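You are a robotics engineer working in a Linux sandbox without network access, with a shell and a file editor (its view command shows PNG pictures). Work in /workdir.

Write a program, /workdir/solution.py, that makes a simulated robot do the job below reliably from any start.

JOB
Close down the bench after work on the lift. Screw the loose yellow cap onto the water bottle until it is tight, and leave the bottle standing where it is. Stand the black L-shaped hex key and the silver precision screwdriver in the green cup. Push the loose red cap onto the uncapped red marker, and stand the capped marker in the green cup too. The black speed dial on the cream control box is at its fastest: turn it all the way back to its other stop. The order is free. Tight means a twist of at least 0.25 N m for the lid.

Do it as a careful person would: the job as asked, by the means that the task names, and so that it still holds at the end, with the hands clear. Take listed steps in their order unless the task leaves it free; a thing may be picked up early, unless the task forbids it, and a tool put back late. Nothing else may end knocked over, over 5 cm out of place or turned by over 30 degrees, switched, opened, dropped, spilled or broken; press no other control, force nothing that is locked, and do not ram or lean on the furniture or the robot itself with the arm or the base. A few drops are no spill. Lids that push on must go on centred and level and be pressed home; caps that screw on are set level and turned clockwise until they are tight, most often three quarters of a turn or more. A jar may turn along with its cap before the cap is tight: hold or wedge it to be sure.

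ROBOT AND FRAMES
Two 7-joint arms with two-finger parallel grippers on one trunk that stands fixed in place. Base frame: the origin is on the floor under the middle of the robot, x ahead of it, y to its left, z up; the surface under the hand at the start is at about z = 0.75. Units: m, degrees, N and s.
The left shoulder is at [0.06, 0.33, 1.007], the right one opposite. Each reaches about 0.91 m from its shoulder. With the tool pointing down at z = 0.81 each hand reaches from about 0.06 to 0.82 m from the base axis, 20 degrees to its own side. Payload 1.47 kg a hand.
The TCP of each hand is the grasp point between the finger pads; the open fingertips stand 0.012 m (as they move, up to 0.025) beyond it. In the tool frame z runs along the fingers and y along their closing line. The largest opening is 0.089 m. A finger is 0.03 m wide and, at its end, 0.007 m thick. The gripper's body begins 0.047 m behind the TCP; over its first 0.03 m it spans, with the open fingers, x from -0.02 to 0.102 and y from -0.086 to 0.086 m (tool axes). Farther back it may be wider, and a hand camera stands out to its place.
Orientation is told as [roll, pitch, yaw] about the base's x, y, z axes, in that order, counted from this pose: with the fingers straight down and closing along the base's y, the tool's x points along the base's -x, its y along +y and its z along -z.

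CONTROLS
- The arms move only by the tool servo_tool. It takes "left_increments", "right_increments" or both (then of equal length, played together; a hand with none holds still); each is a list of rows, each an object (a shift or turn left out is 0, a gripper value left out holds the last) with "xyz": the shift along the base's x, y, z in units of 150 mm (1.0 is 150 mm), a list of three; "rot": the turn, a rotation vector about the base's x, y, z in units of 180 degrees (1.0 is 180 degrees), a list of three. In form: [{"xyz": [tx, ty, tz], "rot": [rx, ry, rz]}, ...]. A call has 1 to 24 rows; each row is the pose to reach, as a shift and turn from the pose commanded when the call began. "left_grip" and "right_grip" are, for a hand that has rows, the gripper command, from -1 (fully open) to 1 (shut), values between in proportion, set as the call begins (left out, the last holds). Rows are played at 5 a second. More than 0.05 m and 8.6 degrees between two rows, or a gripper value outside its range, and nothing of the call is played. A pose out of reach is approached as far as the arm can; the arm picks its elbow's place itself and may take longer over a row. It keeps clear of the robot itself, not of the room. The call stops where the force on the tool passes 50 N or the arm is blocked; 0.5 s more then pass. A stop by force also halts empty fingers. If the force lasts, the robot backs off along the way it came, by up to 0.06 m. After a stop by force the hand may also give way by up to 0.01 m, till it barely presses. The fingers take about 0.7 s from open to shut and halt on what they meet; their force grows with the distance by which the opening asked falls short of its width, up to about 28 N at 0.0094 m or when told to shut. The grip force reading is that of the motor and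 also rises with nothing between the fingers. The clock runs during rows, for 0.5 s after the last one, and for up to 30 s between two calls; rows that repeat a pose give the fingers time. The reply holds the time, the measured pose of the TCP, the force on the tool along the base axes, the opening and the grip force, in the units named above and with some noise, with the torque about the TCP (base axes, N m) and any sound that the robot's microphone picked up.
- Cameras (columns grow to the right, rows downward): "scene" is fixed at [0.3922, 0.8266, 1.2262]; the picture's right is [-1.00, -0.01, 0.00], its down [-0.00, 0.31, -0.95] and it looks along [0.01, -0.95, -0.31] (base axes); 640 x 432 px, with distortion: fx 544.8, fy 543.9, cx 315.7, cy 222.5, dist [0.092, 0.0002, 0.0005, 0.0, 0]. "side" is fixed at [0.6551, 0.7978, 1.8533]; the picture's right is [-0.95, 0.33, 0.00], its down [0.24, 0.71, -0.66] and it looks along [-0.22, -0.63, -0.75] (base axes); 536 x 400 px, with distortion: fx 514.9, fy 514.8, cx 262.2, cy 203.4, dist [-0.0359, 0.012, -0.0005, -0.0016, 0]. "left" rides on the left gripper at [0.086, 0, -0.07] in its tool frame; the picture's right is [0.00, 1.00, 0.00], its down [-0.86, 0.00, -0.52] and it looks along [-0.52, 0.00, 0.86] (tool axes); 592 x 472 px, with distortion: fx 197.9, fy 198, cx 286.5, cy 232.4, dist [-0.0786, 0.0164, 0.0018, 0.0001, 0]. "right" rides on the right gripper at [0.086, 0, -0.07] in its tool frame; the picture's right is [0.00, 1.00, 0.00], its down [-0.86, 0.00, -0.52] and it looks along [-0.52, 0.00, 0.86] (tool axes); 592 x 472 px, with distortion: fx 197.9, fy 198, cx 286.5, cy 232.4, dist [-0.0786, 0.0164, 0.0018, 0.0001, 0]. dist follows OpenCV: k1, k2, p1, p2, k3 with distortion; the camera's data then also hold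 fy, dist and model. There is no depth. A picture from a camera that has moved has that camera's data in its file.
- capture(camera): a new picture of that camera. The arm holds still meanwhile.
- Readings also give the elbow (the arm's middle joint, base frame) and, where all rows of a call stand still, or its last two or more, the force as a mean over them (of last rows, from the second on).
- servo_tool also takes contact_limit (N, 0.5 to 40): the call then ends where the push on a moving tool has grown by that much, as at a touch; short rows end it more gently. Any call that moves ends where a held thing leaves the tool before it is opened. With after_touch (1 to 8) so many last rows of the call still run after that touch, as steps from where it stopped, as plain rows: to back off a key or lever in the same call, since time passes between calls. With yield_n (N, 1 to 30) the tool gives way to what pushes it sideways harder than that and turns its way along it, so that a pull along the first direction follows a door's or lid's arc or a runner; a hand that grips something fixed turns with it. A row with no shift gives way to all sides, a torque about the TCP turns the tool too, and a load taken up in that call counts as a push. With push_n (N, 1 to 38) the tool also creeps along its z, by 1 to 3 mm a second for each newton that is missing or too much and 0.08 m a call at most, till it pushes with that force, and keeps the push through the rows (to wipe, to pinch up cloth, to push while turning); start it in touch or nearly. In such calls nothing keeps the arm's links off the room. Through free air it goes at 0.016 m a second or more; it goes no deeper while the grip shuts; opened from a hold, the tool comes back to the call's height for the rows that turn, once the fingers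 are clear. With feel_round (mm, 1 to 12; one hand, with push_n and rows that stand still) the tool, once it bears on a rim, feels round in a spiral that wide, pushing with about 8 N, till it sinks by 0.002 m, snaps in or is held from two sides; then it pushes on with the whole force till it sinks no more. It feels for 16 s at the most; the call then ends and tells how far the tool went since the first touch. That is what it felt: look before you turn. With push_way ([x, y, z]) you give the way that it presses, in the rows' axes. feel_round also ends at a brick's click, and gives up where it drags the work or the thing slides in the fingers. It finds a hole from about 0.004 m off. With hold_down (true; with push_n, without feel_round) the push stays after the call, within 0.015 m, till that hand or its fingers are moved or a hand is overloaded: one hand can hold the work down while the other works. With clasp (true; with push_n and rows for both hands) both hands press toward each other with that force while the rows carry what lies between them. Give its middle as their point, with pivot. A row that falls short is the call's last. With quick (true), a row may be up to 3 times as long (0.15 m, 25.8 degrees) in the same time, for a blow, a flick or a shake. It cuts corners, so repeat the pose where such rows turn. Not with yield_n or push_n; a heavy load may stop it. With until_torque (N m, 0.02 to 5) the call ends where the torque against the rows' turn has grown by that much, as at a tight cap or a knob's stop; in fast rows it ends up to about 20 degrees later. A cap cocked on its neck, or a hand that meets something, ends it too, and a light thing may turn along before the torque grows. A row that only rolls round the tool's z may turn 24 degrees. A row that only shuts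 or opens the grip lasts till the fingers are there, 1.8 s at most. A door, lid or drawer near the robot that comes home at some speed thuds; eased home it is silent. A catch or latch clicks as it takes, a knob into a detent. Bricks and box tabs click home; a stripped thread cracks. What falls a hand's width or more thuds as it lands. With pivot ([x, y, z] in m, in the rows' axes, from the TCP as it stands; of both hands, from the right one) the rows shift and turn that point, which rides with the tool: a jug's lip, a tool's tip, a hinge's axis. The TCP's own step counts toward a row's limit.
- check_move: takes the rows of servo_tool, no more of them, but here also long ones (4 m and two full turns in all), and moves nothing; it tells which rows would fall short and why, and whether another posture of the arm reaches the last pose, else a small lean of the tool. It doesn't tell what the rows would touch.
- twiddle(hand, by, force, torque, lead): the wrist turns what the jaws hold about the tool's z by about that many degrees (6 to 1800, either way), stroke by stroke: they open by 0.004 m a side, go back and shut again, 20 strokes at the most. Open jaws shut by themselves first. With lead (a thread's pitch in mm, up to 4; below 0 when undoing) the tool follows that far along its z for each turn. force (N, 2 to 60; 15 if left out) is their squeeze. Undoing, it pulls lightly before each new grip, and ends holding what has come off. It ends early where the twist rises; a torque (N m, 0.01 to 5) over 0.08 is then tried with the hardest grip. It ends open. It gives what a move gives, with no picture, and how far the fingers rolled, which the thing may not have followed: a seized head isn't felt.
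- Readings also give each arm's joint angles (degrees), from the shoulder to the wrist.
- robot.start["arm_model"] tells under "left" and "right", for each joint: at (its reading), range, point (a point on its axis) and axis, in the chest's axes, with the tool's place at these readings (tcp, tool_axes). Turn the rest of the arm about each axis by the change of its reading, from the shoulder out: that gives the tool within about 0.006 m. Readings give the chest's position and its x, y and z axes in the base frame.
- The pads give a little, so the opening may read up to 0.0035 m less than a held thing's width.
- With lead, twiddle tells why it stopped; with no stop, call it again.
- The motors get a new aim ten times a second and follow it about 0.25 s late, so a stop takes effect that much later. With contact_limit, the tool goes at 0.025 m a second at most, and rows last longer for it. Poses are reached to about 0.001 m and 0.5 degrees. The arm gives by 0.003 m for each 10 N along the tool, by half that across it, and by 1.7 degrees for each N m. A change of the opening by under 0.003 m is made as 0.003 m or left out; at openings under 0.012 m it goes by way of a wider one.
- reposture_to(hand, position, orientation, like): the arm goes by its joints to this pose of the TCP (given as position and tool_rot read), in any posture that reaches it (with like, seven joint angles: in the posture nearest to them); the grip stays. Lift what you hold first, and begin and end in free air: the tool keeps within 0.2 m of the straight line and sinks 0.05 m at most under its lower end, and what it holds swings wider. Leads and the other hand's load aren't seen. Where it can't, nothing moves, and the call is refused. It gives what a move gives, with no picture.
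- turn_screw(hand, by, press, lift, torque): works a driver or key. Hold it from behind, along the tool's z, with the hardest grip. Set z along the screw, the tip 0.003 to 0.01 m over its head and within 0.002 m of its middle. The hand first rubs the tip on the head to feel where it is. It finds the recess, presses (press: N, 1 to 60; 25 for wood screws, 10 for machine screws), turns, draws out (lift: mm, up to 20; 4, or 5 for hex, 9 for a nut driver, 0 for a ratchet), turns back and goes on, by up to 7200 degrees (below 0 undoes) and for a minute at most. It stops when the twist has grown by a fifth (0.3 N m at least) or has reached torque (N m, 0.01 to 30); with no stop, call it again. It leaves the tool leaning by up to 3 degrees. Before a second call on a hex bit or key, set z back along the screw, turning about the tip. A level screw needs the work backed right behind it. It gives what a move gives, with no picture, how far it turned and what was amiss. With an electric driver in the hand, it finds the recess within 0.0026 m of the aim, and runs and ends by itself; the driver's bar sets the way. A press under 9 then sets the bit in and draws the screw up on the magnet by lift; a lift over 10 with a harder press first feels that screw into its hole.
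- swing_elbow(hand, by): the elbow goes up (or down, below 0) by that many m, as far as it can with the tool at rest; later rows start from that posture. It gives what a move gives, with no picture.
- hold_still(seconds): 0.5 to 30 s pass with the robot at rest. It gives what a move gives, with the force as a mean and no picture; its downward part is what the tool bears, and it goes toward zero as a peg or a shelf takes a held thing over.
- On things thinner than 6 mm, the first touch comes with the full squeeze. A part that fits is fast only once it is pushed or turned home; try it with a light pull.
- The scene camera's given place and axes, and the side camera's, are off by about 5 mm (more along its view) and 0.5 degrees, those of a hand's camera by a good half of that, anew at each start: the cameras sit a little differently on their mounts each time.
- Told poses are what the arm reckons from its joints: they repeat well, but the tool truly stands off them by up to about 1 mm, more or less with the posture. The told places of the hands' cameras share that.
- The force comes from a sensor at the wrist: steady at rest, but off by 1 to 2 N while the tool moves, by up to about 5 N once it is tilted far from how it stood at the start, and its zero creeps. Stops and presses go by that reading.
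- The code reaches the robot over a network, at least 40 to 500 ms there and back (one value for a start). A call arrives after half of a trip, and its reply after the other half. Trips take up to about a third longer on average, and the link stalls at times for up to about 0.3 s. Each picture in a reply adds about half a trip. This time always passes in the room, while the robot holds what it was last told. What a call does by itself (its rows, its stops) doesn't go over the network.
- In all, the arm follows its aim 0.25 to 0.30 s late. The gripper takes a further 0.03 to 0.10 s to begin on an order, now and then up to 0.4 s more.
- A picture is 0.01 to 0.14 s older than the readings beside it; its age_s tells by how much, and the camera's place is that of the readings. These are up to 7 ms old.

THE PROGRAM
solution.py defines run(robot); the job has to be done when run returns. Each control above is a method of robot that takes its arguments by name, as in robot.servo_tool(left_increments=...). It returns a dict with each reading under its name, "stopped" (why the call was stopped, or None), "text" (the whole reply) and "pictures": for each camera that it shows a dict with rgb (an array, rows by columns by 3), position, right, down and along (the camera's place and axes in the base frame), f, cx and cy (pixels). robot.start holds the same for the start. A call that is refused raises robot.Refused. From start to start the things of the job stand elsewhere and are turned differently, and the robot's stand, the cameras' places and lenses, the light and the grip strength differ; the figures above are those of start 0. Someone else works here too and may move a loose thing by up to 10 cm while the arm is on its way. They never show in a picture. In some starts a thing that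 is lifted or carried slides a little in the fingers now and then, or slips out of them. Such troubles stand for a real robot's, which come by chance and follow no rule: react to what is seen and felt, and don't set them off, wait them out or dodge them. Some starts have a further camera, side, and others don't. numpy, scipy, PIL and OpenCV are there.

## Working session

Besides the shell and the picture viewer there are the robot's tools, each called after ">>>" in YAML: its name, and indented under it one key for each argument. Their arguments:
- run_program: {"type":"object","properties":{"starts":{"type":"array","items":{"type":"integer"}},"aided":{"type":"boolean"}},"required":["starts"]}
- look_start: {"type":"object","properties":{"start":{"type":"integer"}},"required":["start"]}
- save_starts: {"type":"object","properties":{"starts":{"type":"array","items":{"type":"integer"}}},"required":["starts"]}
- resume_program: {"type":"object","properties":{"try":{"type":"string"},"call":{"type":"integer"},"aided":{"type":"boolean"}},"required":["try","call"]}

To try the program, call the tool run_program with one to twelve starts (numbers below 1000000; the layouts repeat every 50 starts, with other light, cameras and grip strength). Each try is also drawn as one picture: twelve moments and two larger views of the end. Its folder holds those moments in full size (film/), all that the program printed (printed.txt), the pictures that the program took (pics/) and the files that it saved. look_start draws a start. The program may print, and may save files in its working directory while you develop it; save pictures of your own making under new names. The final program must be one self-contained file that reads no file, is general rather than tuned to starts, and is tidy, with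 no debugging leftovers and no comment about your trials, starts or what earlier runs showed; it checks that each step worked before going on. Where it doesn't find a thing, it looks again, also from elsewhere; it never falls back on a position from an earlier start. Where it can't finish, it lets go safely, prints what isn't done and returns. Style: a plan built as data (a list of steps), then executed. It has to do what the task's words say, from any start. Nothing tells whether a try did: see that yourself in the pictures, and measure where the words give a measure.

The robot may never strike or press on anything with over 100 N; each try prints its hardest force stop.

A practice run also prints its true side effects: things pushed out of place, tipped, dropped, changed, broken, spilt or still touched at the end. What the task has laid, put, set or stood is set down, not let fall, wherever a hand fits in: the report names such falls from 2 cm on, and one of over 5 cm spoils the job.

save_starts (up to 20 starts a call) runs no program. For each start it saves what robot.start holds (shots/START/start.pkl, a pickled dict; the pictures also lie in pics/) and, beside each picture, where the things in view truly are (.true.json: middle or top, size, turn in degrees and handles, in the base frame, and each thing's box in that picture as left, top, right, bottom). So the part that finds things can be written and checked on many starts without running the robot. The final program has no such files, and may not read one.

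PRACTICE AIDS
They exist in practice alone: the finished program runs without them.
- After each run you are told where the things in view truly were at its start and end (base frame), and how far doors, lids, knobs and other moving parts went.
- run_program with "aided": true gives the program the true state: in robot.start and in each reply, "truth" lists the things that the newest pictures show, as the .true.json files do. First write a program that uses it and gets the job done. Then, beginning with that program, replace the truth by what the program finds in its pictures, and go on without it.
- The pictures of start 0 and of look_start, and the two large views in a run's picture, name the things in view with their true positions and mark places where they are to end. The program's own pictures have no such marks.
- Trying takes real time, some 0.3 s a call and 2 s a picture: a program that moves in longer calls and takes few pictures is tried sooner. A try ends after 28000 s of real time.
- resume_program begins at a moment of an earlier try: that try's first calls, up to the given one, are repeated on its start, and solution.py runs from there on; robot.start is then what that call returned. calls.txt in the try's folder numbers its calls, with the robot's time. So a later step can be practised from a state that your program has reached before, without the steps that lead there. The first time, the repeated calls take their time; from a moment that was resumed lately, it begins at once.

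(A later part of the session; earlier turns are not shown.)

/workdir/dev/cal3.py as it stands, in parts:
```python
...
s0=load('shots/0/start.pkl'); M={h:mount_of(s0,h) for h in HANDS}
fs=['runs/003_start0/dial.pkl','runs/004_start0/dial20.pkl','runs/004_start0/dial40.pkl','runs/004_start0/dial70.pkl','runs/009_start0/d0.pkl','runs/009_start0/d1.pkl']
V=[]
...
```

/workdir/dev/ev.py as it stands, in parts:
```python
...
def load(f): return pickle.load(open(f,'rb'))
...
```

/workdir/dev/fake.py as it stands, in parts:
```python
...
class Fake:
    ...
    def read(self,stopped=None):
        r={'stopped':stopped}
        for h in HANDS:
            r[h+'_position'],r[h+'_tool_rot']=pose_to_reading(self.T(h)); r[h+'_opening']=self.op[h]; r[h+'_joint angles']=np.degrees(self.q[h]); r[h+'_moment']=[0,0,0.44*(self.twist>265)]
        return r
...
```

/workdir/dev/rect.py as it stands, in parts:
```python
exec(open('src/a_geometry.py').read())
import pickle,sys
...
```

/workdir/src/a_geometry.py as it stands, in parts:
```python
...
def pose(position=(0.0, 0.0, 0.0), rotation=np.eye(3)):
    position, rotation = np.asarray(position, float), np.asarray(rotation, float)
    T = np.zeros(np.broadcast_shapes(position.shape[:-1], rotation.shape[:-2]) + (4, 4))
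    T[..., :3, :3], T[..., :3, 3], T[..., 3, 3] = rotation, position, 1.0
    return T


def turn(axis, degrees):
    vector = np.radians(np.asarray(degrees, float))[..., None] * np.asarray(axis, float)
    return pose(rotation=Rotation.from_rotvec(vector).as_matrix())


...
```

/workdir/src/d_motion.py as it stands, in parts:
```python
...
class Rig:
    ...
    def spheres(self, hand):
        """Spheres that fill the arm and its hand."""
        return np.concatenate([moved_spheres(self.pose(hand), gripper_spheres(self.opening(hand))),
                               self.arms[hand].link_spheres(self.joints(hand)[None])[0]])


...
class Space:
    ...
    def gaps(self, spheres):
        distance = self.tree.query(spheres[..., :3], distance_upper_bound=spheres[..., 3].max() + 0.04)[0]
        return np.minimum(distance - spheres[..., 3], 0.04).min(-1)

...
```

```bash
cd /workdir; cat src/g_job.py; cat dev/fake.py
```

```text
# ---------------------------------------------------------------- the job

TIGHT, TIGHTEN_TO = 0.28, 0.4           # N m on the lid


class Job(Handler):
    """The steps of the job. Each can be begun again after a Trouble."""

    def __init__(self, robot):
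        super().__init__(robot)
        self.holder, self.lid_is_on, self.dial = None, False, -DIAL_SWING

    # ---- the bottle

    def over_neck(self, sides, rise=0.0):
        """Upright tool poses with the fingers round the lid as it sits on the bottle."""
        height = LID_SEAT + 0.003 + UPRIGHT_HOLDS["lid"][0] + fingertip(WIDTHS["lid"]) + rise
        return tool(self.things["bottle"][:3, 3] + height * Z, sides)

    def bottle_holds(self, hand):
        """Tool poses that hold the bottle from the side, the best first."""
        sides, lean, height = self.random.uniform((-180, 78, 0.108), (180, 90, 0.124), (700, 3)).T
        poses = tool(self.things["bottle"][:3, 3] + height[:, None] * Z, sides, lean) @ pose(-0.006 * Z)
        space, turner = self.space(hand, [OTHER[hand]], FULL_OPEN), self.rig.arms[OTHER[hand]]
        merits = space.merits(poses) + 0.5 * space.merits(poses @ pose(-0.075 * Z))
        turning = self.over_neck(np.arange(-180.0, 180.0, 30.0))
        postures, comfort = turner.solve(turning)
        turning_arm = np.concatenate([turner.link_spheres(postures)[comfort.argmax()],
                                      moved_spheres(turning, gripper_spheres(0.04)[:7]).reshape(-1, 4)])
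        best = best_first(merits, 60 if comfort.max() > 0 else 0)
        if len(best):
            room = least_gap(space.arm.link_spheres(space.arm.solve(poses[best])[0]), turning_arm)
            merits[best] += np.where(room > 0.02, 15 * np.minimum(room, 0.1), -np.inf) + 3 * min(comfort.max(), 0.35)
        best = best[best_first(merits[best], 8)]
        return poses[best], merits[best]

    def hold_bottle(self, hand):
        for _ in range(4):
            last, holds = self.locate("bottle"), self.bottle_holds(hand)[0]
            befores = holds @ pose(-0.075 * Z)
            k = self.go(hand, shifted(befores, 0.12 * Z), FULL_OPEN, lambda k: np.array([befores[k], holds[k]]))
            if k is None:
                break
            for goal in (befores[k], holds[k]):
                views = [self.look(hand)]
                self.notice_changes(views, "bottle")
                T = self.refit_bottle(views)
                if T is None or apart("bottle", last, T) > 0.015:
                    break
                goal = shifted(goal, (T - last)[:3, 3])
                if self.line(hand, goal, step=0.005, contact_limit=4.0):
                    break
            else:
                self.holder = hand
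                self.fingers(hand, 2 * BOTTLE_RADIUS + 0.006)
                self.fingers(hand, 0.0)
                if abs(self.rig.opening(hand) - 2 * BOTTLE_RADIUS) < 0.007:
                    return
                self.free_bottle()
        raise Trouble("found no way to hold the bottle")

    def refit_bottle(self, views):
        """Finds the bottle by its neck where that is near and plain to see, else by all of it."""
        T, match = settle_on_bench(SHAPES["neck"], self.things["bottle"], self.without_others(views, "bottle"))
        if match < SHAPES["neck"].least_match:
            return self.refit("bottle", views)
        self.things["bottle"] = T
        return T

    def free_bottle(self):
        if self.holder:
            hand, self.holder = self.holder, None
            self.fingers(hand, FULL_OPEN)
            self.line(hand, self.rig.pose(hand) @ pose(-0.075 * Z), step=0.02)

    def seats(self, grip, rise):
        """Tool poses that have the lid level over the neck, turned every way."""
        return (shifted(self.things["bottle"], (BOTTLE_HEIGHT + rise) * Z) @ turn(Z, np.arange(0.0, 360.0, 5.0))
                @ np.linalg.inv(grip))

    def seat_lid(self, hand):
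        """Sets the held lid level on the neck and lets go of it."""
        holder = OTHER[hand]
        seats = self.seats(self.held[hand][1], 0.02)
        across = abs(seats[:, :3, 0] @ self.rig.pose(holder)[:3, 1])
        best = best_first(self.space(hand).merits(seats) + 2 * across, 8)
        if self.go(hand, seats[best], onward=lambda k: shifted(seats[best[k]], -0.03 * Z)[None]) is None:
            raise Trouble("found no way to bring the lid to the bottle")
        for rise in (0.003, 0.003, None, 0.003, 0.003, None):
            views = [self.look(hand), self.look(holder)]
            if self.refit_bottle(views) is None:
                raise Trouble("lost sight of the bottle")
            self.refit_load(hand, views, "bottle")
            lid, neck = self.carried(hand), self.things["bottle"][:3, 3]
            level = frame(neck + (BOTTLE_HEIGHT + (rise or 0.003)) * Z, Z, lid[:3, 0]) @ np.linalg.inv(self.held[hand][1])
            self.line(hand, level, step=0.004, contact_limit=3.0)
            if rise is None:
                self.shift(hand, -0.015 * Z, step=0.0012, contact_limit=3.0)
                if self.carried(hand)[2, 3] < TABLE + BOTTLE_HEIGHT - 0.004:
                    self.lid_is_on = True
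                    return self.release(hand)
                self.shift(hand, 0.006 * Z)
        raise Trouble("the lid does not sink onto the neck")

    def screw_lid(self, hand):
        """Turns the lid clockwise, in strokes, until it takes the torque."""
        for _ in range(4):
            starts = self.over_neck(np.arange(-180.0, 180.0, 5.0))
            postures, comfort = self.rig.arms[hand].solve(starts)
            best = best_first(np.where(comfort > 0.03, -postures[:, 6], -np.inf), 24)[::3]
            k = self.go(hand, shifted(starts[best], 0.025 * Z), WIDTHS["lid"] + 0.012, lambda k: starts[best[k]][None])
            if k is None or self.line(hand, starts[best[k]], step=0.005, contact_limit=4.0):
                raise Trouble("found no way to grip the lid on the bottle")
            self.fingers(hand, 0.0)
            if abs(self.rig.opening(hand) - WIDTHS["lid"]) > 0.004:
                self.lid_is_on = False
                raise Trouble("the lid is not on the neck")
            twist, at_rest = 0.0, self.rig.moment(hand)[2]
            while twist < TIGHT and self.rig.joints(hand)[6] < np.radians(130):
                T = self.rig.pose(hand)
                rows = turned(T, T[:3, 3], Z, -np.arange(8.0, min(161.0, 165 - np.degrees(self.rig.joints(hand)[6])), 8.0))
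                stopped = self.play(hand, rows, push_n=6.0, until_torque=TIGHTEN_TO)
                twist = abs(self.rig.moment(hand)[2] - at_rest)
                if stopped:
                    break
            sunk = starts[0, 2, 3] - self.rig.pose(hand)[2, 3]
            self.release(hand)
            self.shift(hand, 0.03 * Z)
            if twist >= TIGHT:
                return sunk
        raise Trouble("the lid does not get tight")

    def close_bottle(self):
        self.locate("bottle")
        holders = [OTHER[self.carrier("lid")]] if self.carrier("lid") else HANDS
        holder = max(holders, key=lambda hand: max(self.bottle_holds(hand)[1], default=-np.inf) + 0.5 * SIDE[hand])
        hand = OTHER[holder]
        if not self.lid_is_on and not self.carrier("lid"):
            self.take("lid", [hand], lambda hand, grip: 0.3 * self.space(hand, ["lid", holder], WIDTHS["lid"]).merits(
                self.seats(grip, 0.0)).max())
        self.park(hand)
        self.hold_bottle(holder)
        if not self.lid_is_on:
            self.seat_lid(hand)
            self.loose.remove("lid")
        self.screw_lid(hand)
        self.things["closed bottle"] = self.things.pop("bottle")
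        self.loose[self.loose.index("bottle")] = "closed bottle"
        self.free_bottle()

    # ---- the dial

    def dial_strokes(self, hand, count=500):
        """Paths along which the fingers, astride the dial's bar, turn it past its slow stop; the best first."""
        box, random = self.things["box"], self.random
        lean, back = random.uniform(-15, 52, count), random.choice((0.0, 180.0), count, p=(0.8, 0.2))
        rolls = random.uniform(-22, 22, (2, count)) * random.choice((0.0, 0.5, 1.0), count)
        part = np.linspace(0, 1, 22)[:, None]
        sides = bearing(box[:3, 0]) + self.dial + part * (DIAL_SWING + 13 - self.dial) + back
        paths = np.swapaxes(straddle(at(box, (0, 0, DIAL_TOP - 0.005)), sides, lean, rolls[0] + part * (rolls[1] - rolls[0]),
                                     0.018, TABLE + DIAL_TOP - 0.0125), 0, 1)
        space = self.space(hand, [OTHER[hand]], 0.02)
        merits = -0.08 * abs(rolls).max(0) - 0.01 * abs(lean - 15) - back / 180
        for poses in (paths[:, 0], paths[:, 7], paths[:, 14], paths[:, -1], shifted(paths[:, 0], 0.04 * Z)):
            usable = np.isfinite(merits)
            merits[usable] += space.merits(poses[usable], 0.003) / 5
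        best = best_first(merits, 6)
        return paths[best], merits[best], abs(rolls).max(0)[best]

    def read_dial(self, hand):
        """Looks at the box from where the hand is; False if it is not where it was or the dial can't be read."""
        last, view = self.things["box"], self.look(hand)
        box = self.refit("box", [view])
        angle = None if box is None else dial_angle(box, view)
        self.dial = self.dial if angle is None else angle
        return angle is not None and np.linalg.norm((box - last)[:3, 3]) < 0.012

    def turn_dial(self):
        for _ in range(4):
            last = self.locate("box")
            hand, (paths, _, rolls) = max(((hand, self.dial_strokes(hand)) for hand in HANDS),
                                          key=lambda choice: max(choice[1][1], default=-np.inf))
            self.park(OTHER[hand])
            k = self.go(hand, shifted(paths[:, 0], 0.04 * Z), 0.03, lambda k: paths[k])
            if k is None:
                break
            planned = self.dial
            if not self.read_dial(hand) or abs(self.dial - planned) > 10:
                continue
            path, roll = self.things["box"] @ np.linalg.inv(last) @ paths[k], np.radians(rolls[k])
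            self.line(hand, shifted(path[0], 0.02 * Z), 0.02)
            if not self.line(hand, path[0], step=0.003, contact_limit=3.0):
                self.fingers(hand, DIAL_WIDTH * np.cos(roll) + 0.011 * np.sin(roll) + 0.0015)
                self.play(hand, path[1:], until_torque=0.3)
                self.dial = DIAL_SWING
                self.release(hand, 0.011)
            self.shift(hand, 0.04 * Z)
            self.fingers(hand, 0.04)
            if self.read_dial(hand) and self.dial > DIAL_SWING - 7:
                return
        raise Trouble("the dial did not get to its slow stop")

    # ---- the marker

    def meetings(self, marker_hand, cap_hand, count=2500):
        """Poses of the two hands in free air with the cap home on the marker, the best first."""
        grips = [np.linalg.inv(self.held[hand][1]) for hand in (marker_hand, cap_hand)]
        side, rise, spin, askew = self.random.uniform((15, 5, -180, -25), (165, 70, 180, 25), (count, 4)).T
        axes = heading(side * SIDE[cap_hand]) * np.cos(np.radians(rise))[:, None] + np.sin(np.radians(rise))[:, None] * Z
        points = self.random.uniform((0.42, -0.18, 0.88), (0.56, 0.18, 1.12), (count, 3))
        joint = frame(points, axes, X)
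        cameras = [bearing(at(grip, self.mounts[marker_hand][:3, 3])) for grip in grips]
        quarter = cameras[0] - cameras[1] + self.random.choice((-90.0, 90.0), count) + askew
        markers = joint @ turn(Z, spin) @ pose(-BARREL_END * Z) @ grips[0]
        caps = joint @ turn(Z, spin + quarter) @ grips[1]
        merits = -0.02 * abs(askew) - 4 * points[:, 2] - 1.5 * markers[:, 2, 2]
        for hand, poses in ((marker_hand, markers), (cap_hand, caps), (cap_hand, shifted(caps, 0.05 * axes))):
            usable = np.isfinite(merits)
            merits[usable] += self.space(hand, [OTHER[hand], "marker", "cap"]).merits(poses[usable], 0.035)
        best = best_first(merits, 60)
        if len(best):
            arms = [np.concatenate([moved_spheres(poses[best], gripper_spheres(WIDTHS["cap"])),
                                    self.rig.arms[hand].link_spheres(self.rig.arms[hand].solve(poses[best])[0])], 1)
                    for hand, poses in ((marker_hand, markers), (cap_hand, caps))]
            room = least_gap(*arms)
            merits[best] += np.where(room > 0.008, 100 * np.minimum(room, 0.025), -np.inf)
        best = best[best_first(merits[best], 5)]
        return markers[best], caps[best], axes[best]

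    def aim_cap(self, marker_hand, cap_hand, gap):
        """Looks at both with both hands, then holds the cap in line, its mouth that far before the tip."""
        views = [self.look(marker_hand), self.look(cap_hand)]
        for hand in (marker_hand, cap_hand):
            name = self.held[hand][0]
            if self.refit_load(hand, views) < 0.7 * SHAPES[name].least_match:
                raise Trouble(f"the {name} is not to be seen in the hand")
            fit = refine(SHAPES[name], self.carried(hand), self.without_others(views, name), (X, Y, Z), blurs=(0.8,))
            self.held[hand] = name, np.linalg.inv(self.rig.pose(hand)) @ fit
        marker, cap = self.carried(marker_hand), self.carried(cap_hand)
        aimed = frame(at(marker, (0, 0, MARKER_LENGTH + gap)), marker[:3, 2], cap[:3, 0])
        self.line(cap_hand, aimed @ np.linalg.inv(self.held[cap_hand][1]), step=0.01)
        return np.linalg.norm(np.cross((aimed - cap)[:3, 3], marker[:3, 2]))

    def push_cap(self, marker_hand, cap_hand):
        """Slides the cap over the tip and presses it; True if it has gone home."""
        way = -self.carried(marker_hand)[:3, 2]
        self.rig.heard = ""
        self.shift(cap_hand, 0.036 * way, step=0.003, contact_limit=3.0)
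        self.play(cap_hand, self.rig.pose(cap_hand)[None], push_n=22.0, feel_round=4.0, push_way=way.tolist())
        gap = at(np.linalg.inv(self.carried(marker_hand)) @ self.carried(cap_hand), (0, 0, 0))[2] - BARREL_END
        return gap < 0.002 or ("snap" in self.rig.heard and gap < 0.008)

    def cap_marker(self):
        places = {name: self.poses().get(name) if self.carrier(name) else self.locate(name) for name in ("marker", "cap")}
        cap_hand = self.carrier("cap") or OTHER.get(self.carrier("marker")) or (
            "left" if places["cap"][1, 3] > places["marker"][1, 3] else "right")
        marker_hand = OTHER[cap_hand]
        for name, hand in (("marker", marker_hand), ("cap", cap_hand)):
            if not self.carrier(name):
                self.take(name, [hand])
        markers, caps, axes = self.meetings(marker_hand, cap_hand)
        self.park(cap_hand)
        k = self.go(marker_hand, markers)
        if k is None or self.go(cap_hand, shifted(caps[k], 0.06 * axes[k])[None], onward=lambda _: caps[k][None]) is None:
            raise Trouble("found no way to bring cap and marker together")
        for _ in range(3):
< truncated lines 269-284 >
...ep=0.02)

    # ---- the cup

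    def stances_in_cup(self, name, upward, count, gaps, spread):
        """Poses, in the cup's frame, of the thing standing on its floor and leaning toward its wall."""
        shape, random = SHAPES[name], self.random
        length, radius = shape.outline[:, 2].max(), WIDTHS[name] / 2
        foot = length if upward < 0 else 0.0
        reach = min(length, CUP_HEIGHT - CUP_FLOOR)
        wall = CUP_FOOT + (CUP_RIM - CUP_FOOT) * reach / CUP_HEIGHT - radius - random.uniform(*gaps, count)
        feet = heading(random.uniform(0, 360, count)) * spread * np.sqrt(random.random((count, 1)))
        axes = heading(random.uniform(0, 360, count)) * wall[:, None] + reach * Z - feet
        T = frame(feet, upward * axes, X) @ turn(Z, random.uniform(0, 360, count)) @ pose(-foot * Z)
        return shifted(T, Z * (CUP_FLOOR - apply(T, shape.outline)[..., 2].min(-1, keepdims=True)))

    def cup_spots(self, name, upward):
        """Where the thing can be lowered into the cup past what is in it already, with the merit of each."""
        key = (name, upward, len(self.in_cup))
        if key not in self.spots:
            spots = self.stances_in_cup(name, upward, 4000, (0.0045, 0.009), 0.02)
            tilt = np.degrees(np.arccos(abs(spots[:, 2, 2])))
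            spots, tilt = spots[(tilt > 5) & (tilt < 20)], tilt[(tilt > 5) & (tilt < 20)]
            spheres = moved_spheres(spots, SHAPES[name].spheres[::2])
            inner = CUP_FOOT - 0.001 + (CUP_RIM - CUP_FOOT) * spheres[..., 2] / CUP_HEIGHT
            room = np.where(spheres[..., 2] < CUP_HEIGHT, inner - np.linalg.norm(spheres[..., :2], axis=-1), 1.0)
            merits = np.where((room - spheres[..., 3]).min(-1) > 0.003, -0.03 * tilt, -np.inf)
            for other, T in self.in_cup.items():
                inside = moved_spheres(T, SHAPES[other].spheres[::2])
                inside = inside[inside[:, 2] > 0.012]
                gaps = np.min([least_gap(spheres + (0, 0, rise, 0), inside) for rise in np.arange(0, 0.14, 0.02)], 0)
                merits += 150 * np.minimum(gaps, 0.008) - 2 * (gaps < 0.001)
            best = best_first(merits, 500)
            self.spots[key] = spots[best], merits[best]
        return self.spots[key]

    def cup_goals(self, name, hand, grip):
        """Tool poses that stand the thing in the cup, and the merit of each."""
        cup = self.locate("cup")
        spots, merits = self.cup_spots(name, 1.0 if np.linalg.inv(grip)[2, 3] > SHAPES[name].middle[2] else -1.0)
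        goals = cup @ spots @ np.linalg.inv(grip)
        space = self.space(hand, [name, "marker", "cap", OTHER[hand]], WIDTHS[name] + 0.01, loaded=False)
        merits = merits + space.merits(goals)
        usable = np.isfinite(merits)
        merits[usable] += 0.3 * space.merits(shifted(goals[usable], self.cup_lift() * Z))
        return goals, merits

    def cup_merit(self, name, hand, grip):
        return self.cup_goals(name, hand, grip)[1].max(initial=-np.inf)

    def cup_lift(self):
        """From how far above its place a thing is lowered."""
        return 0.018 + max([CUP_HEIGHT] + [apply(T, SHAPES[name].outline)[:, 2].max() for name, T in self.in_cup.items()])

    def find_in_cup(self, name, views, hint):
        """The thing's pose in the cup's frame, or None if the views don't show it there."""
        shape, cup = SHAPES[name], self.things["cup"]
        wall = apply(cup, SHAPES["cup"].outline)
        views = self.without_others(views, name, "cup")
        for view in views:
            view.seen = view.seen & (1 - view.cover([wall]) | view.cover([wall[len(wall) // 2:]]))
        tried = cup @ self.stances_in_cup(name, np.sign(hint[2, 2]), 120, (0.0, 0.002), CUP_FOOT - 0.004)
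        starts = [cup @ hint] + sorted(tried, key=lambda T: -match_of(shape, T, views, 2.5))[:2]
        fits = [refine(shape, T, views, (X, Y), (X, Y) if shape.round else (X, Y, Z)) for T in starts]
        match, T = max(((match_of(shape, T, views), T) for T in fits), key=lambda pair: pair[0])
        return np.linalg.inv(cup) @ T if match > 0.2 else None

    def aim_over_cup(self, hand):
        """Brings the load over the cup and looks with both hands; gives the tool pose that stands it."""
        name, lift, goal = self.held[hand][0], self.cup_lift() * Z, None
        for _ in range(4):
            goals, merits = self.cup_goals(name, hand, self.held[hand][1])
            if goal is not None:
                shift, spin = difference(goal, goals)
                away = np.linalg.norm(shift, axis=1) / 0.02 + np.linalg.norm(spin, axis=1) / 0.3
                merits = merits - 0.7 * away
            best = best_first(merits, 18)[::3]
            if goal is not None and len(best) and away[best[0]] < 2:
                self.line(hand, shifted(goals[best[0]], lift), step=0.02)
                return goals[best[0]]
            self.park(OTHER[hand])
            k = self.go(hand, shifted(goals[best], lift), onward=lambda k: between(shifted(goals[best[k]], lift), goals[best[k]]))
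            if k is None:
                return None
            goal = goals[best[k]]
            mouth = at(self.things["cup"], (0, 0, CUP_HEIGHT + 0.03))
            views = [self.watch(OTHER[hand], mouth, (25, 60), (0.14, 0.28), goal[:3, 1]), self.look(hand)]
            views = [view for view in views if view]
            if self.refit("cup", views) is None:
                goal = None
            self.refit_load(hand, views, "cup")
        raise Trouble("could not take aim at the cup")

    def stand_in_cup(self, name):
        for _ in range(4):
            hand = self.carrier(name) or self.take(name, HANDS, lambda hand, grip: self.cup_merit(name, hand, grip))
            goal = self.aim_over_cup(hand)
            if goal is None:
                self.set_down(hand)
                continue
            hover, cup = self.rig.pose(hand), self.things["cup"]
            if not self.line(hand, shifted(goal, 0.015 * Z), step=0.005, contact_limit=3.0):
                self.line(hand, shifted(goal, -0.004 * Z), step=0.0015, contact_limit=2.0)
            arrived = self.rig.pose(hand)[2, 3] < goal[2, 3] + 0.01
            if arrived and match_of(SHAPES["cup"], cup, self.without_others([self.look(hand)], "cup")) > 0.5:
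                spot = self.in_cup[name] = np.linalg.inv(cup) @ self.carried(hand)
                self.release(hand, 0.01)
                self.line(hand, hover, step=0.02)
                return self.check_in_cup(name, hand, spot)
            self.line(hand, hover, step=0.02)
            self.spots = {}
        raise Trouble(f"the {name} does not go down into the cup")

    def check_in_cup(self, name, hand, spot):
        self.park(OTHER[hand])
        mouth = at(self.things["cup"], (0, 0, CUP_HEIGHT))
        view = self.watch(hand, mouth, (0, 25), (0.09, 0.16)) or self.look(hand)
        self.refit("cup", [view])
        found = self.find_in_cup(name, [view], spot) if "cup" in self.things else None
        if found is not None:
            self.in_cup[name] = found

    # ---- between the steps

    def recover(self):
        self.free_bottle()

    def let_go(self):
        for hand in list(self.held):
            self.set_down(hand)

    def withdraw(self):
        for hand in HANDS:
            self.park(hand)


@dataclass
class Step:
    title: str
    action: str
    arguments: tuple = ()
    after: str = ""


PLAN = [
    Step("screw the lid onto the bottle", "close_bottle"),
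    Step("turn the speed dial to slow", "turn_dial"),
    Step("stand the hex key in the cup", "stand_in_cup", ("key",)),
    Step("push the cap onto the marker", "cap_marker"),
    Step("stand the marker in the cup", "stand_in_cup", ("capped marker",), after="push the cap onto the marker"),
    Step("stand the screwdriver in the cup", "stand_in_cup", ("screwdriver",)),
]


def attempt(title, action, *arguments):
    try:
        action(*arguments)
        return True
    except Trouble as trouble:
        print(f"{title}: {trouble}")
        return False


def run(robot):
    job, done = Job(robot), set()
    job.spots = {}
    attempt("look over the bench", job.survey)
    for step in PLAN * 2:
        if step.title in done or (step.after and step.after not in done):
            continue
        for _ in range(3):
            if attempt(step.title, getattr(job, step.action), *step.arguments):
                done.add(step.title)
                break
            attempt("get free", job.recover)
        else:
            attempt("let go", job.let_go)
    attempt("withdraw", job.withdraw)
    for step in PLAN:
        print(("done: " if step.title in done else "NOT done: ") + step.title)
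"""Kinematic stand-in for the robot, with true poses in place of pictures: tests the planning only."""
import sys,pickle,json,glob,time,traceback
exec(''.join(open(f).read() for f in sorted(glob.glob('src/[a-z]_*.py'))))
S0=pickle.load(open('shots/0/start.pkl','rb'))
def truth_of(i):
    th={}
    for f in glob.glob(f'shots/{i}/pics/*.true.json'):
        for t in json.load(open(f))['things']: th[t['name']]=t
    return th
def lay(n,c,y,rest=0):
    c=np.array([c[0],c[1],0.]); R=SHAPES[n].rests[rest]
    if n=='key':
        T=shifted(turn(Z,y+180)@R,c+0.045*heading(y)-0.0155*heading(y+90))
        return T if rest or T[:3,0]@heading(y+90)>0 else lay(n,c,y,1)
    if n=='marker': return shifted(turn(Z,y+90)@R,c-0.059*heading(y+90))
    if n=='screwdriver': return shifted(turn(Z,y)@R,c-0.083*heading(y))
    if n=='box': return shifted(turn(Z,6.)@R,c+(0,0.0027,0))
    return shifted(R,c)
def layout(i):
    rng=np.random.default_rng(i)
    if i<30:
        th=truth_of(i); off=np.array(th['marker cap']['centre'][:2])-(0.37,0.261)
    else: off=np.array([rng.choice([-.05,0,.05]),rng.choice([0,-.05,-.1])])
    W={n:lay(n,np.array(p)+off,-90) for n,p in dict(marker=(.449,.1),cap=(.37,.261),lid=(.65,-.1),box=(.742,.097)).items()}
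    clutter=np.concatenate([block('',(x+off[0]-.024,x+off[0]+.024),(y+off[1]-.024,y+off[1]+.024),(TABLE+.015,TABLE+h)).spheres[:,:3] for x,y,h in((.65,.3,.075),(.73,.315,.09),(.81,.3,.11))])
    if i<30:
        for n,t in dict(cup='plastic cup',bottle='water bottle',key='hex key',screwdriver='precision screwdriver').items(): W[n]=lay(n,th[t]['centre'],th[t]['yaw'])
    else:
        for n,(x0,x1,y0,y1),g in(('bottle',(.36,.58,-.22,.24),.03),('cup',(.4,.6,-.1,.35),.026),('key',(.34,.58,.02,.52),.025),('screwdriver',(.35,.6,-.38,-.08),.025)):
            while True:
                T=lay(n,rng.uniform((x0,y0),(x1,y1))+off,rng.uniform(-180,180))
                pts=np.concatenate([apply(V,SHAPES[m].spheres[:,:3]) for m,V in W.items()]+[clutter])[:,:2]
                if cKDTree(pts).query(apply(T,SHAPES[n].spheres[:,:3])[:,:2])[0].min()>g+0.008: break
            W[n]=T
    return W,clutter
class Fake:
    class Refused(Exception): pass
    def __init__(self):
        self.start=dict(S0); self.arms={h:Arm(S0,h) for h in HANDS}; self.q={h:np.radians(S0[h+'_joint angles']) for h in HANDS}
        self.op={h:FULL_OPEN for h in HANDS}; self.n=self.rows=0; self.width=0; self.twist=0; self.start.update(self.read()); self.worst=0
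    def T(self,h): return self.arms[h].forward(self.q[h][None])[0][0]
    def read(self,stopped=None):
        r={'stopped':stopped}
        for h in HANDS:
            r[h+'_position'],r[h+'_tool_rot']=pose_to_reading(self.T(h)); r[h+'_opening']=self.op[h]; r[h+'_joint angles']=np.degrees(self.q[h]); r[h+'_moment']=[0,0,0.44*(self.twist>265)]
        return r
    def capture(self,camera): return {'pictures':S0['pictures']}
    def hold_still(self,seconds): return self.read()
    def servo_tool(self,**k):
        self.n+=1; h='left' if 'left_increments' in k else 'right'; T0=last=self.T(h); arm=self.arms[h]
        if h+'_grip' in k: self.op[h]=(1-k[h+'_grip'])/2*FULL_OPEN or self.width
        for row in k[h+'_increments']:
            T=pose(T0[:3,3]+0.15*np.array(row['xyz']),Rotation.from_rotvec(np.pi*np.array(row['rot'])).as_matrix()@T0[:3,:3]); self.rows+=1
            a,b=difference(last,T); assert np.linalg.norm(a)<0.05 and np.degrees(np.linalg.norm(b))<8.6,('row too long',a,b); last=T
            q,e=arm.approach(self.q[h][None],T[None],4); self.q[h]=np.clip(q[0],arm.low,arm.high)
            err=np.linalg.norm(difference(self.T(h),T)[0])+.3*np.linalg.norm(difference(self.T(h),T)[1])
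            if err>0.003 and not self.worst: self.worst=1; print('   SHORT',h,np.degrees(q[0]).round(),[f.name for f in traceback.extract_stack()[3:-2]])
            if 'push_n' in k and 'until_torque' in k:
                self.twist+=8
                if self.twist>265: return self.read('torque')
        return self.read()
def stub(robot,W,clutter,log):
    def survey(s):
        if s.top is None:
            s.first_views=None; s.lookout_stances(LOOKOUTS[0]); s.lookout_stances(LOOKOUTS[1]); s.top=1; s.things=dict(W); s.clutter=clutter
    Bench.survey=survey; Bench.stance=lambda s,h,p:None; Bench.look=lambda s,h:1; Bench.refit=lambda s,n,v:s.things[n]; Bench.notice_changes=lambda *a:0
    Bench.refit_load=lambda *a:1.0; Job.refit_bottle=lambda s,v:s.things['bottle']; Bench.without_others=lambda s,v,*a:v
    Job.read_dial=lambda s,h:True; Job.find_in_cup=lambda s,n,v,h:h
    g=globals(); g['match_of']=lambda *a:1.0; g['refine']=lambda sh,T,*a,**k:T
    def wrap(cls,name,before=None,after=None):
        f=ORIG.setdefault(name,getattr(cls,name))
        def w(s,*a,**k):
            if before: before(s,*a)
            r=f(s,*a,**k)
            if after: after(s,r,*a)
            return r
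        setattr(cls,name,w)
    def setw(w): robot.width=w
    wrap(Handler,'close_in',lambda s,h,n,g:setw(WIDTHS[n]),lambda s,r,h,n,g:log.append('%s:%s%d/%.0f'%(n[:4],h[0],np.degrees(np.arccos(-s.rig.pose(h)[2,2])),1e3*s.space(h,[n]).hand_gaps(s.rig.pose(h)))))
    wrap(Job,'hold_bottle',lambda *a:setw(0.062),lambda s,r,h:log.append('hold:%s%d'%(h[0],bearing(s.rig.pose(h)[:3,2]))))
    wrap(Job,'screw_lid',lambda *a:setw(0.032)); wrap(Handler,'set_down',lambda s,h:log.append('RELAY'))
    wrap(Job,'dial_strokes',None,lambda s,r,h:len(r[0]) and log.append('dial:%s%d,%d'%(h[0],np.degrees(np.arccos(-r[0][0,0,2,2])),r[2][0])))
    wrap(Job,'aim_over_cup',None,lambda s,r,h:r is not None and log.append('cup:%s%d/%.0f'%(h[0],np.degrees(np.arccos(-r[2,2])),1e3*s.space(h,loaded=False,opening=s.rig.opening(h)+.01).hand_gaps(r))))
    wrap(Bench,'watch',None,lambda s,r,*a:r is None and log.append('NOWATCH'))
ORIG={}
if __name__=='__main__':
    import io,contextlib
    for i in eval(sys.argv[1]):
        W,clutter=layout(i); robot=Fake(); log=[]; stub(robot,W,clutter,log); t0=time.time(); out=io.StringIO()
        with contextlib.redirect_stdout(out): run(robot)
        print(i,'%.0fs %dc %dr'%(time.time()-t0,robot.n,robot.rows),' '.join(log))
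        for l in dict.fromkeys(out.getvalue().splitlines()):
            if not l.startswith('done'): print('    ',l)
        sys.stdout.flush()
```

```bash
cd /workdir; sed -n 235,262p src/g_job.py | head -5; grep -n "for _ in range(3):" -A18 src/g_job.py | sed -n 1,24p; cat dev/ev.py; ls runs runs/009_start0 | head -40
```

```text
        for hand in (marker_hand, cap_hand):
            name = self.held[hand][0]
            if self.refit_load(hand, views) < 0.7 * SHAPES[name].least_match:
                raise Trouble(f"the {name} is not to be seen in the hand")
            fit = refine(SHAPES[name], self.carried(hand), self.without_others(views, name), (X, Y, Z), blurs=(0.8,))
268:        for _ in range(3):
269-            for gap in (0.012, 0.006, 0.006):
270-                if self.aim_cap(marker_hand, cap_hand, gap) < 0.001 and gap < 0.01:
271-                    break
272-            if self.push_cap(marker_hand, cap_hand):
273-                return self.keep_capped_marker(marker_hand, cap_hand)
274-            self.shift(cap_hand, 0.05 * axes[k], step=0.01)
275-        raise Trouble("the cap does not go home")
276-
277-    def keep_capped_marker(self, marker_hand, cap_hand):
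278-        """Lets go with the hand that has the worse way to the cup."""
279-        grips = {marker_hand: self.held[marker_hand][1], cap_hand: self.held[cap_hand][1] @ pose(-BARREL_END * Z)}
280-        keeper = max(HANDS, key=lambda hand: self.cup_merit("capped marker", hand, grips[hand]) + (hand == cap_hand))
281-        self.loose = [name for name in self.loose if name not in ("marker", "cap")] + ["capped marker"]
282-        self.held = {keeper: ("capped marker", grips[keeper])}
283-        self.release(OTHER[keeper], 0.02)
284-        self.line(OTHER[keeper], self.rig.pose(OTHER[keeper]) @ pose(-0.06 * Z), step=0.02)
285-
286-    # ---- the cup
--
454:        for _ in range(3):
455-            if attempt(step.title, getattr(job, step.action), *step.arguments):
456-                done.add(step.title)
457-                break
import sys,pickle,json,glob,time
exec(''.join(open(f).read() for f in sorted(glob.glob('src/[abc]_*.py'))))
def load(f): return pickle.load(open(f,'rb'))
def hand_view(s,h,mount):
    T=reading_to_pose(s[h+'_position'],s[h+'_tool_rot']); v=View(s['pictures'][h],T@mount)
    v.hide([apply(T,p) for p in gripper_outlines(s[h+'_opening'])]); return v
def mount_of(s,h):
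    T=reading_to_pose(s[h+'_position'],s[h+'_tool_rot']); c=s['pictures'][h]
    return find_mount([c],np.linalg.inv(T)@told_camera(c),s[h+'_opening'])
def truth_of(i):
    th={}
    for f in glob.glob(f'shots/{i}/pics/*.true.json'):
        for t in json.load(open(f))['things']: th[t['name']]=t
    th['lid']={'centre':list(np.array(th['marker cap']['centre'])+[0.28,-0.361,0]),'yaw':0}
    return th
NAMES={'cup':'plastic cup','bottle':'water bottle','box':'speed dial','lid':'lid','marker':'permanent marker','cap':'marker cap','screwdriver':'precision screwdriver','key':'hex key'}
def cue_image(v):
    m=v.cues(); im=np.zeros(v.rgb.shape,np.float32)
    for k,c in(('steel',(110,110,110)),('pale',(145,145,145)),('red',(0,0,255)),('yellow',(0,255,255)),('green',(0,200,0)),('blue',(255,60,0))): im+=m[k][...,None]*np.array(c)
    im[v.seen==0]=im[v.seen==0]*0.5+(80,0,80); return im.clip(0,255).astype(np.uint8)
runs:
003_start0
004_start0
005_start0
006_start0
007_start0
008_start0
009_start0

runs/009_start0:
b0.pkl
b1.pkl
b2.pkl
b3.pkl
b4.pkl
b5.pkl
b60.pkl
b61.pkl
b62.pkl
b63.pkl
b7.pkl
calls.txt
d0.pkl
d1.pkl
d2.pkl
d3.pkl
film
film.png
l0.pkl
pics
printed.txt
solution.py
```

View /workdir/start0/pics/000_scene.png

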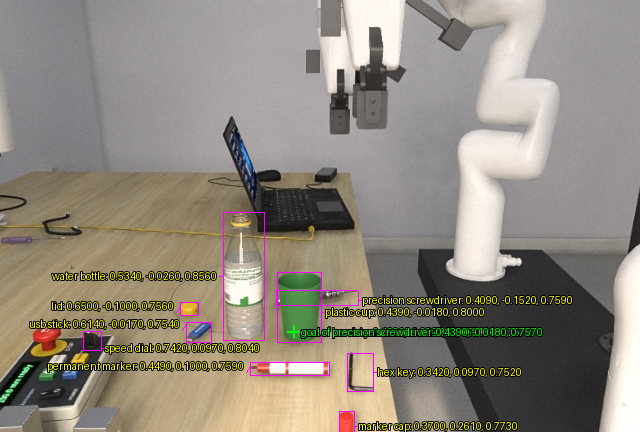

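```bash
cd /workdir; python - <<'E'
import re
p='src/a_geometry.py'; s=open(p).read()
s=s.replace("return pose(rotation=Rotation.from_rotvec(vector).as_matrix())","return pose(rotation=Rotation.from_rotvec(vector.reshape(-1, 3)).as_matrix().reshape(vector.shape + (3,)))")
open(p,'w').write(s)
p='src/g_job.py'; s=open(p).read()
s=s.replace("    job.spots = {}\n","").replace("self.holder, self.lid_is_on, self.dial = None, False, -DIAL_SWING","self.holder, self.lid_is_on, self.dial, self.spots = None, False, -DIAL_SWING, {}")
open(p,'w').write(s)
E
OMP_NUM_THREADS=1 python dev/fake.py "[0,1,2]" 2>&1 | tail -30
```

```text
Traceback (most recent call last):
  File "/workdir/dev/fake.py", line 90, in <module>
    with contextlib.redirect_stdout(out): run(robot)
                                          ~~~^^^^^^^
  File "<string>", line 1683, in run
  File "<string>", line 1669, in attempt
  File "<string>", line 1412, in turn_dial
  File "<string>", line 1412, in <genexpr>
  File "/workdir/dev/fake.py", line 74, in w
    r=f(s,*a,**k)
  File "<string>", line 1397, in dial_strokes
  File "<string>", line 796, in merits
  File "<string>", line 784, in hand_gaps
  File "<string>", line 776, in gaps
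ValueError: zero-size array to reduction operation maximum which has no identity
```

```bash
cd /workdir; python - <<'E'
p='src/d_motion.py'; s=open(p).read()
s=s.replace("distance_upper_bound=spheres[..., 3].max() + 0.04)[0]","distance_upper_bound=0.12)[0]")
open(p,'w').write(s)
E
OMP_NUM_THREADS=1 python dev/fake.py "[0,1,2]" 2>&1 | tail -30
```

```text
0 33s 124c 1298r lid:r0/34 hold:l-126 dial:l19,0 key:r44/5 NOWATCH cup:r37/9 mark:r10/29 cap:l0/40 cup:l5/13 scre:r11/15 cup:r85/16
1 24s 126c 1309r lid:r0/39 hold:l-112 dial:l36,20 dial:r33,7 key:r47/30 cup:r26/10 mark:r7/35 cap:l0/40 cup:l10/10 scre:r25/35 cup:r60/15
2 33s 132c 1356r lid:r0/39 hold:l-138 dial:l19,0 dial:r39,12 key:l48/29 cup:l26/10 mark:r10/35 cap:l0/40 cup:l5/14 scre:r31/35 cup:r63/15
```

```bash
cd /workdir; (OMP_NUM_THREADS=1 timeout 560 python dev/fake.py "range(3,17)" > dev/f1.txt 2>&1 &) ; OMP_NUM_THREADS=1 timeout 560 python dev/fake.py "range(17,30)" > dev/f2.txt 2>&1; sleep 5; cat dev/f1.txt dev/f2.txt
```

```text
/workdir/dev/fake.py:79: RuntimeWarning: invalid value encountered in arccos
  wrap(Handler,'close_in',lambda s,h,n,g:setw(WIDTHS[n]),lambda s,r,h,n,g:log.append('%s:%s%d/%.0f'%(n[:4],h[0],np.degrees(np.arccos(-s.rig.pose(h)[2,2])),1e3*s.space(h,[n]).hand_gaps(s.rig.pose(h)))))
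Traceback (most recent call last):
  File "/workdir/dev/fake.py", line 90, in <module>
    with contextlib.redirect_stdout(out): run(robot)
                                          ~~~^^^^^^^
  File "<string>", line 1683, in run
  File "<string>", line 1669, in attempt
  File "<string>", line 1491, in cap_marker
  File "<string>", line 1182, in take
  File "/workdir/dev/fake.py", line 75, in w
    if after: after(s,r,*a)
              ~~~~~^^^^^^^^
  File "/workdir/dev/fake.py", line 79, in <lambda>
    wrap(Handler,'close_in',lambda s,h,n,g:setw(WIDTHS[n]),lambda s,r,h,n,g:log.append('%s:%s%d/%.0f'%(n[:4],h[0],np.degrees(np.arccos(-s.rig.pose(h)[2,2])),1e3*s.space(h,[n]).hand_gaps(s.rig.pose(h)))))
                                                                                       ~~~~~~~~~~~~~~^~~~~~~~~~~~~~~~~~~~~~~~~~~~~~~~~~~~~~~~~~~~~~~~~~~~~~~~~~~~~~~~~~~~~~~~~~~~~~~~~~~~~~~~~~~~~~~~~~~~
ValueError: cannot convert float NaN to integer
17 33s 142c 1544r lid:r0/35 hold:l36 dial:l22,13 key:r1/24 RELAY key:l47/24 cup:l25/9 mark:r8/35 cap:l0/40 cup:l5/14 scre:r29/35 cup:r58/15
18 28s 122c 1267r lid:r0/19 hold:l-96 dial:l24,8 dial:r27,0 key:l36/10 cup:l41/7 mark:r5/35 cap:l0/16 cup:l5/13 scre:r22/36 cup:r72/14
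/workdir/dev/fake.py:79: RuntimeWarning: invalid value encountered in arccos
  wrap(Handler,'close_in',lambda s,h,n,g:setw(WIDTHS[n]),lambda s,r,h,n,g:log.append('%s:%s%d/%.0f'%(n[:4],h[0],np.degrees(np.arccos(-s.rig.pose(h)[2,2])),1e3*s.space(h,[n]).hand_gaps(s.rig.pose(h)))))
Traceback (most recent call last):
  File "/workdir/dev/fake.py", line 90, in <module>
    with contextlib.redirect_stdout(out): run(robot)
                                          ~~~^^^^^^^
  File "<string>", line 1683, in run
  File "<string>", line 1669, in attempt
  File "<string>", line 1491, in cap_marker
  File "<string>", line 1182, in take
  File "/workdir/dev/fake.py", line 75, in w
    if after: after(s,r,*a)
              ~~~~~^^^^^^^^
  File "/workdir/dev/fake.py", line 79, in <lambda>
    wrap(Handler,'close_in',lambda s,h,n,g:setw(WIDTHS[n]),lambda s,r,h,n,g:log.append('%s:%s%d/%.0f'%(n[:4],h[0],np.degrees(np.arccos(-s.rig.pose(h)[2,2])),1e3*s.space(h,[n]).hand_gaps(s.rig.pose(h)))))
                                                                                       ~~~~~~~~~~~~~~^~~~~~~~~~~~~~~~~~~~~~~~~~~~~~~~~~~~~~~~~~~~~~~~~~~~~~~~~~~~~~~~~~~~~~~~~~~~~~~~~~~~~~~~~~~~~~~~~~~~
ValueError: cannot convert float NaN to integer
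```

```bash
cd /workdir; sed -i 's/np.degrees(np.arccos(-s.rig.pose(h)\[2,2\]))/np.degrees(np.arccos(min(1,-s.rig.pose(h)[2,2])))/' dev/fake.py; (OMP_NUM_THREADS=1 timeout 900 python dev/fake.py "range(3,17)" > dev/f1.txt 2>&1 &) ; (OMP_NUM_THREADS=1 timeout 900 python dev/fake.py "range(19,30)" > dev/f2.txt 2>&1 &); df -h /workdir | tail -1; ls runs/009_start0/pics | head; tail -5 runs/009_start0/calls.txt | cut -c1-300; python - <<'E'
import pickle,json,glob
s=pickle.load(open('runs/009_start0/d1.pkl','rb'))
def show(d,ind=0):
    for k,v in d.items():
        if isinstance(v,dict) and ind<6: print(' '*ind+k); show(v,ind+2)
        else: print(' '*ind+k,str(v)[:260].replace('\n',' ') if k!='rgb' else v.shape)
show(s) if isinstance(s,dict) else print(type(s))
E
```

```text
/dev/vda        252G  1.6G   80G   2% /
000_left.json
000_left.png
000_right.json
000_right.png
000_scene.json
000_scene.png
000_side.json
000_side.png
006_right.json
006_right.png
44 100.1 s servo_tool
45 100.2 s capture
46 101.3 s servo_tool
47 102.5 s servo_tool
48 102.6 s capture
stopped None
text taken
t 94.1
left_position [0.7358, 0.1005, 0.8313]
left_tool_rot [-0.6, 30.0, 150.7]
left_ft_force [-0.4, 0.1, 0.0]
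left_moment [-0.02, -0.06, 0.01]
left_opening 0.0217
left_grip_force 0.0
left_joint angles [15.1, 40.4, 4.1, 94.7, 9.8, 15.6, -20.3]
left_elbow [0.281, 0.2671, 1.1959]
right_position [0.4014, -0.3453, 1.1]
right_tool_rot [-0.2, 0.2, -77.4]
right_ft_force [-0.1, -0.3, 0.2]
right_moment [0.03, -0.01, 0.01]
right_opening 0.0471
right_grip_force 0.2
right_joint angles [-142.0, -96.1, 23.1, 108.1, 64.5, 154.7, 175.1]
right_elbow [0.306, -0.164, 1.0239]
chest position [-0.0001, -0.0001, 1.0069]
chest axes [[1.0, 0.0, 0.0], [0.0, 1.0, 0.0], [0.0, 0.0, 1.0]]
truth [{'name': 'water bottle', 'centre': [0.534, -0.026, 0.856], 'size': [0.064, 0.064, 0.213], 'yaw': -6.0, 'tilt': 0, 'foot_top_z': [0.75, 0.963]}, {'name': 'hex key', 'centre': [0.342, 0.097, 0.752], 'size': [0.095, 0.036, 0.005], 'yaw': 86.0, 'tilt': 0, 'foot_t
pictures
  left
    position [0.77   0.0811 0.935 ]
    right [-0.485  -0.8745 -0.0079]
    down [-0.8744  0.4849  0.0194]
    along [-0.0132  0.0164 -0.9998]
    f 197.9
    cx 286.5
    cy 232.4
    fy 198.0
    dist [-0.0786  0.0164  0.0018  0.0001  0.    ]
    model radial
    age_s 0.029
    rgb (472, 592, 3)
arm_model
  left
    at [50.88, -29.04, -16.08, 112.62, -7.75, 95.45, -144.0]
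    range [[-175.0, 175.0], [-116.0, 118.0], [-175.0, 175.0], [-3.0, 181.0], [-175.0, 175.0], [-95.0, 178.0], [-175.0, 175.0]]
    point [[0.06, 0.33, 0.0], [0.06, 0.33, 0.0], [-0.0297, 0.4403, 0.2562], [0.0094, 0.4153, 0.2807], [0.2855, 0.2276, 0.3894], [0.2855, 0.2276, 0.3894], [0.3469, 0.183, 0.2924]]
    axis [[0.0, 0.0, -1.0], [0.7758, 0.631, 0.0], [0.3063, -0.3766, -0.8743], [0.5927, 0.7942, -0.1344], [-0.8054, 0.5851, -0.0944], [0.5877, 0.809, -0.0002], [0.0006, -0.0002, 1.0]]
    slides [False, False, False, False, False, False, False]
    tcp [0.3469, 0.183, 0.1426]
    tool_axes [[-1.0, -0.0001, 0.0006], [-0.0001, 1.0, 0.0002], [-0.0006, 0.0002, -1.0]]
  right
    at [54.09, -20.24, -16.25, 114.49, -5.5, 84.87, -140.52]
    range [[-175.0, 175.0], [-116.0, 118.0], [-175.0, 175.0], [-3.0, 181.0], [-175.0, 175.0], [-95.0, 178.0], [-175.0, 175.0]]
    point [[0.06, -0.33, 0.0], [0.06, -0.33, 0.0], [0.0005, -0.4121, 0.2749], [0.0402, -0.3824, 0.2923], [0.3142, -0.168, 0.3395], [0.3142, -0.168, 0.3395], [0.3732, -0.1196, 0.2427]]
    axis [[0.0, 0.0, 1.0], [-0.8099, 0.5866, 0.0], [-0.203, -0.2802, 0.9382], [-0.6235, 0.7758, 0.0968], [0.7712, 0.6307, -0.0866], [-0.633, 0.7742, 0.0014], [0.0013, 0.0029, -1.0]]
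    slides [False, False, False, False, False, False, False]
    tcp [0.3734, -0.1192, 0.0929]
    tool_axes [[-1.0, 0.0037, -0.0013], [0.0037, 1.0, 0.0029], [0.0013, 0.0029, -1.0]]
left joints allow a turn about the tool's z of [200.0, -230.0]
right joints allow a turn about the tool's z of [0.0, -360.0]
taken 
left_mean force [-0.15, 0.32, -0.45]
right_mean force [-0.22, -0.25, 0.1]
stopped in row 7 (right hand) the force on the tool changed by as much as was asked; the commanded pose now lies on the row's line, as far along as the tool got
the right tool went since the first touch [-0.0003, -0.0004, -0.0001]
stopped in row 5 (right hand) the torque grew by the amount asked; the commanded pose is now the measured one
fingers rolled 6.0
strokes 2
right hand out of reach, approached as far as the arm can row 23 (row 23: the arm would meet the robot's body; short by 0.005 m and 2.0 degrees)
```

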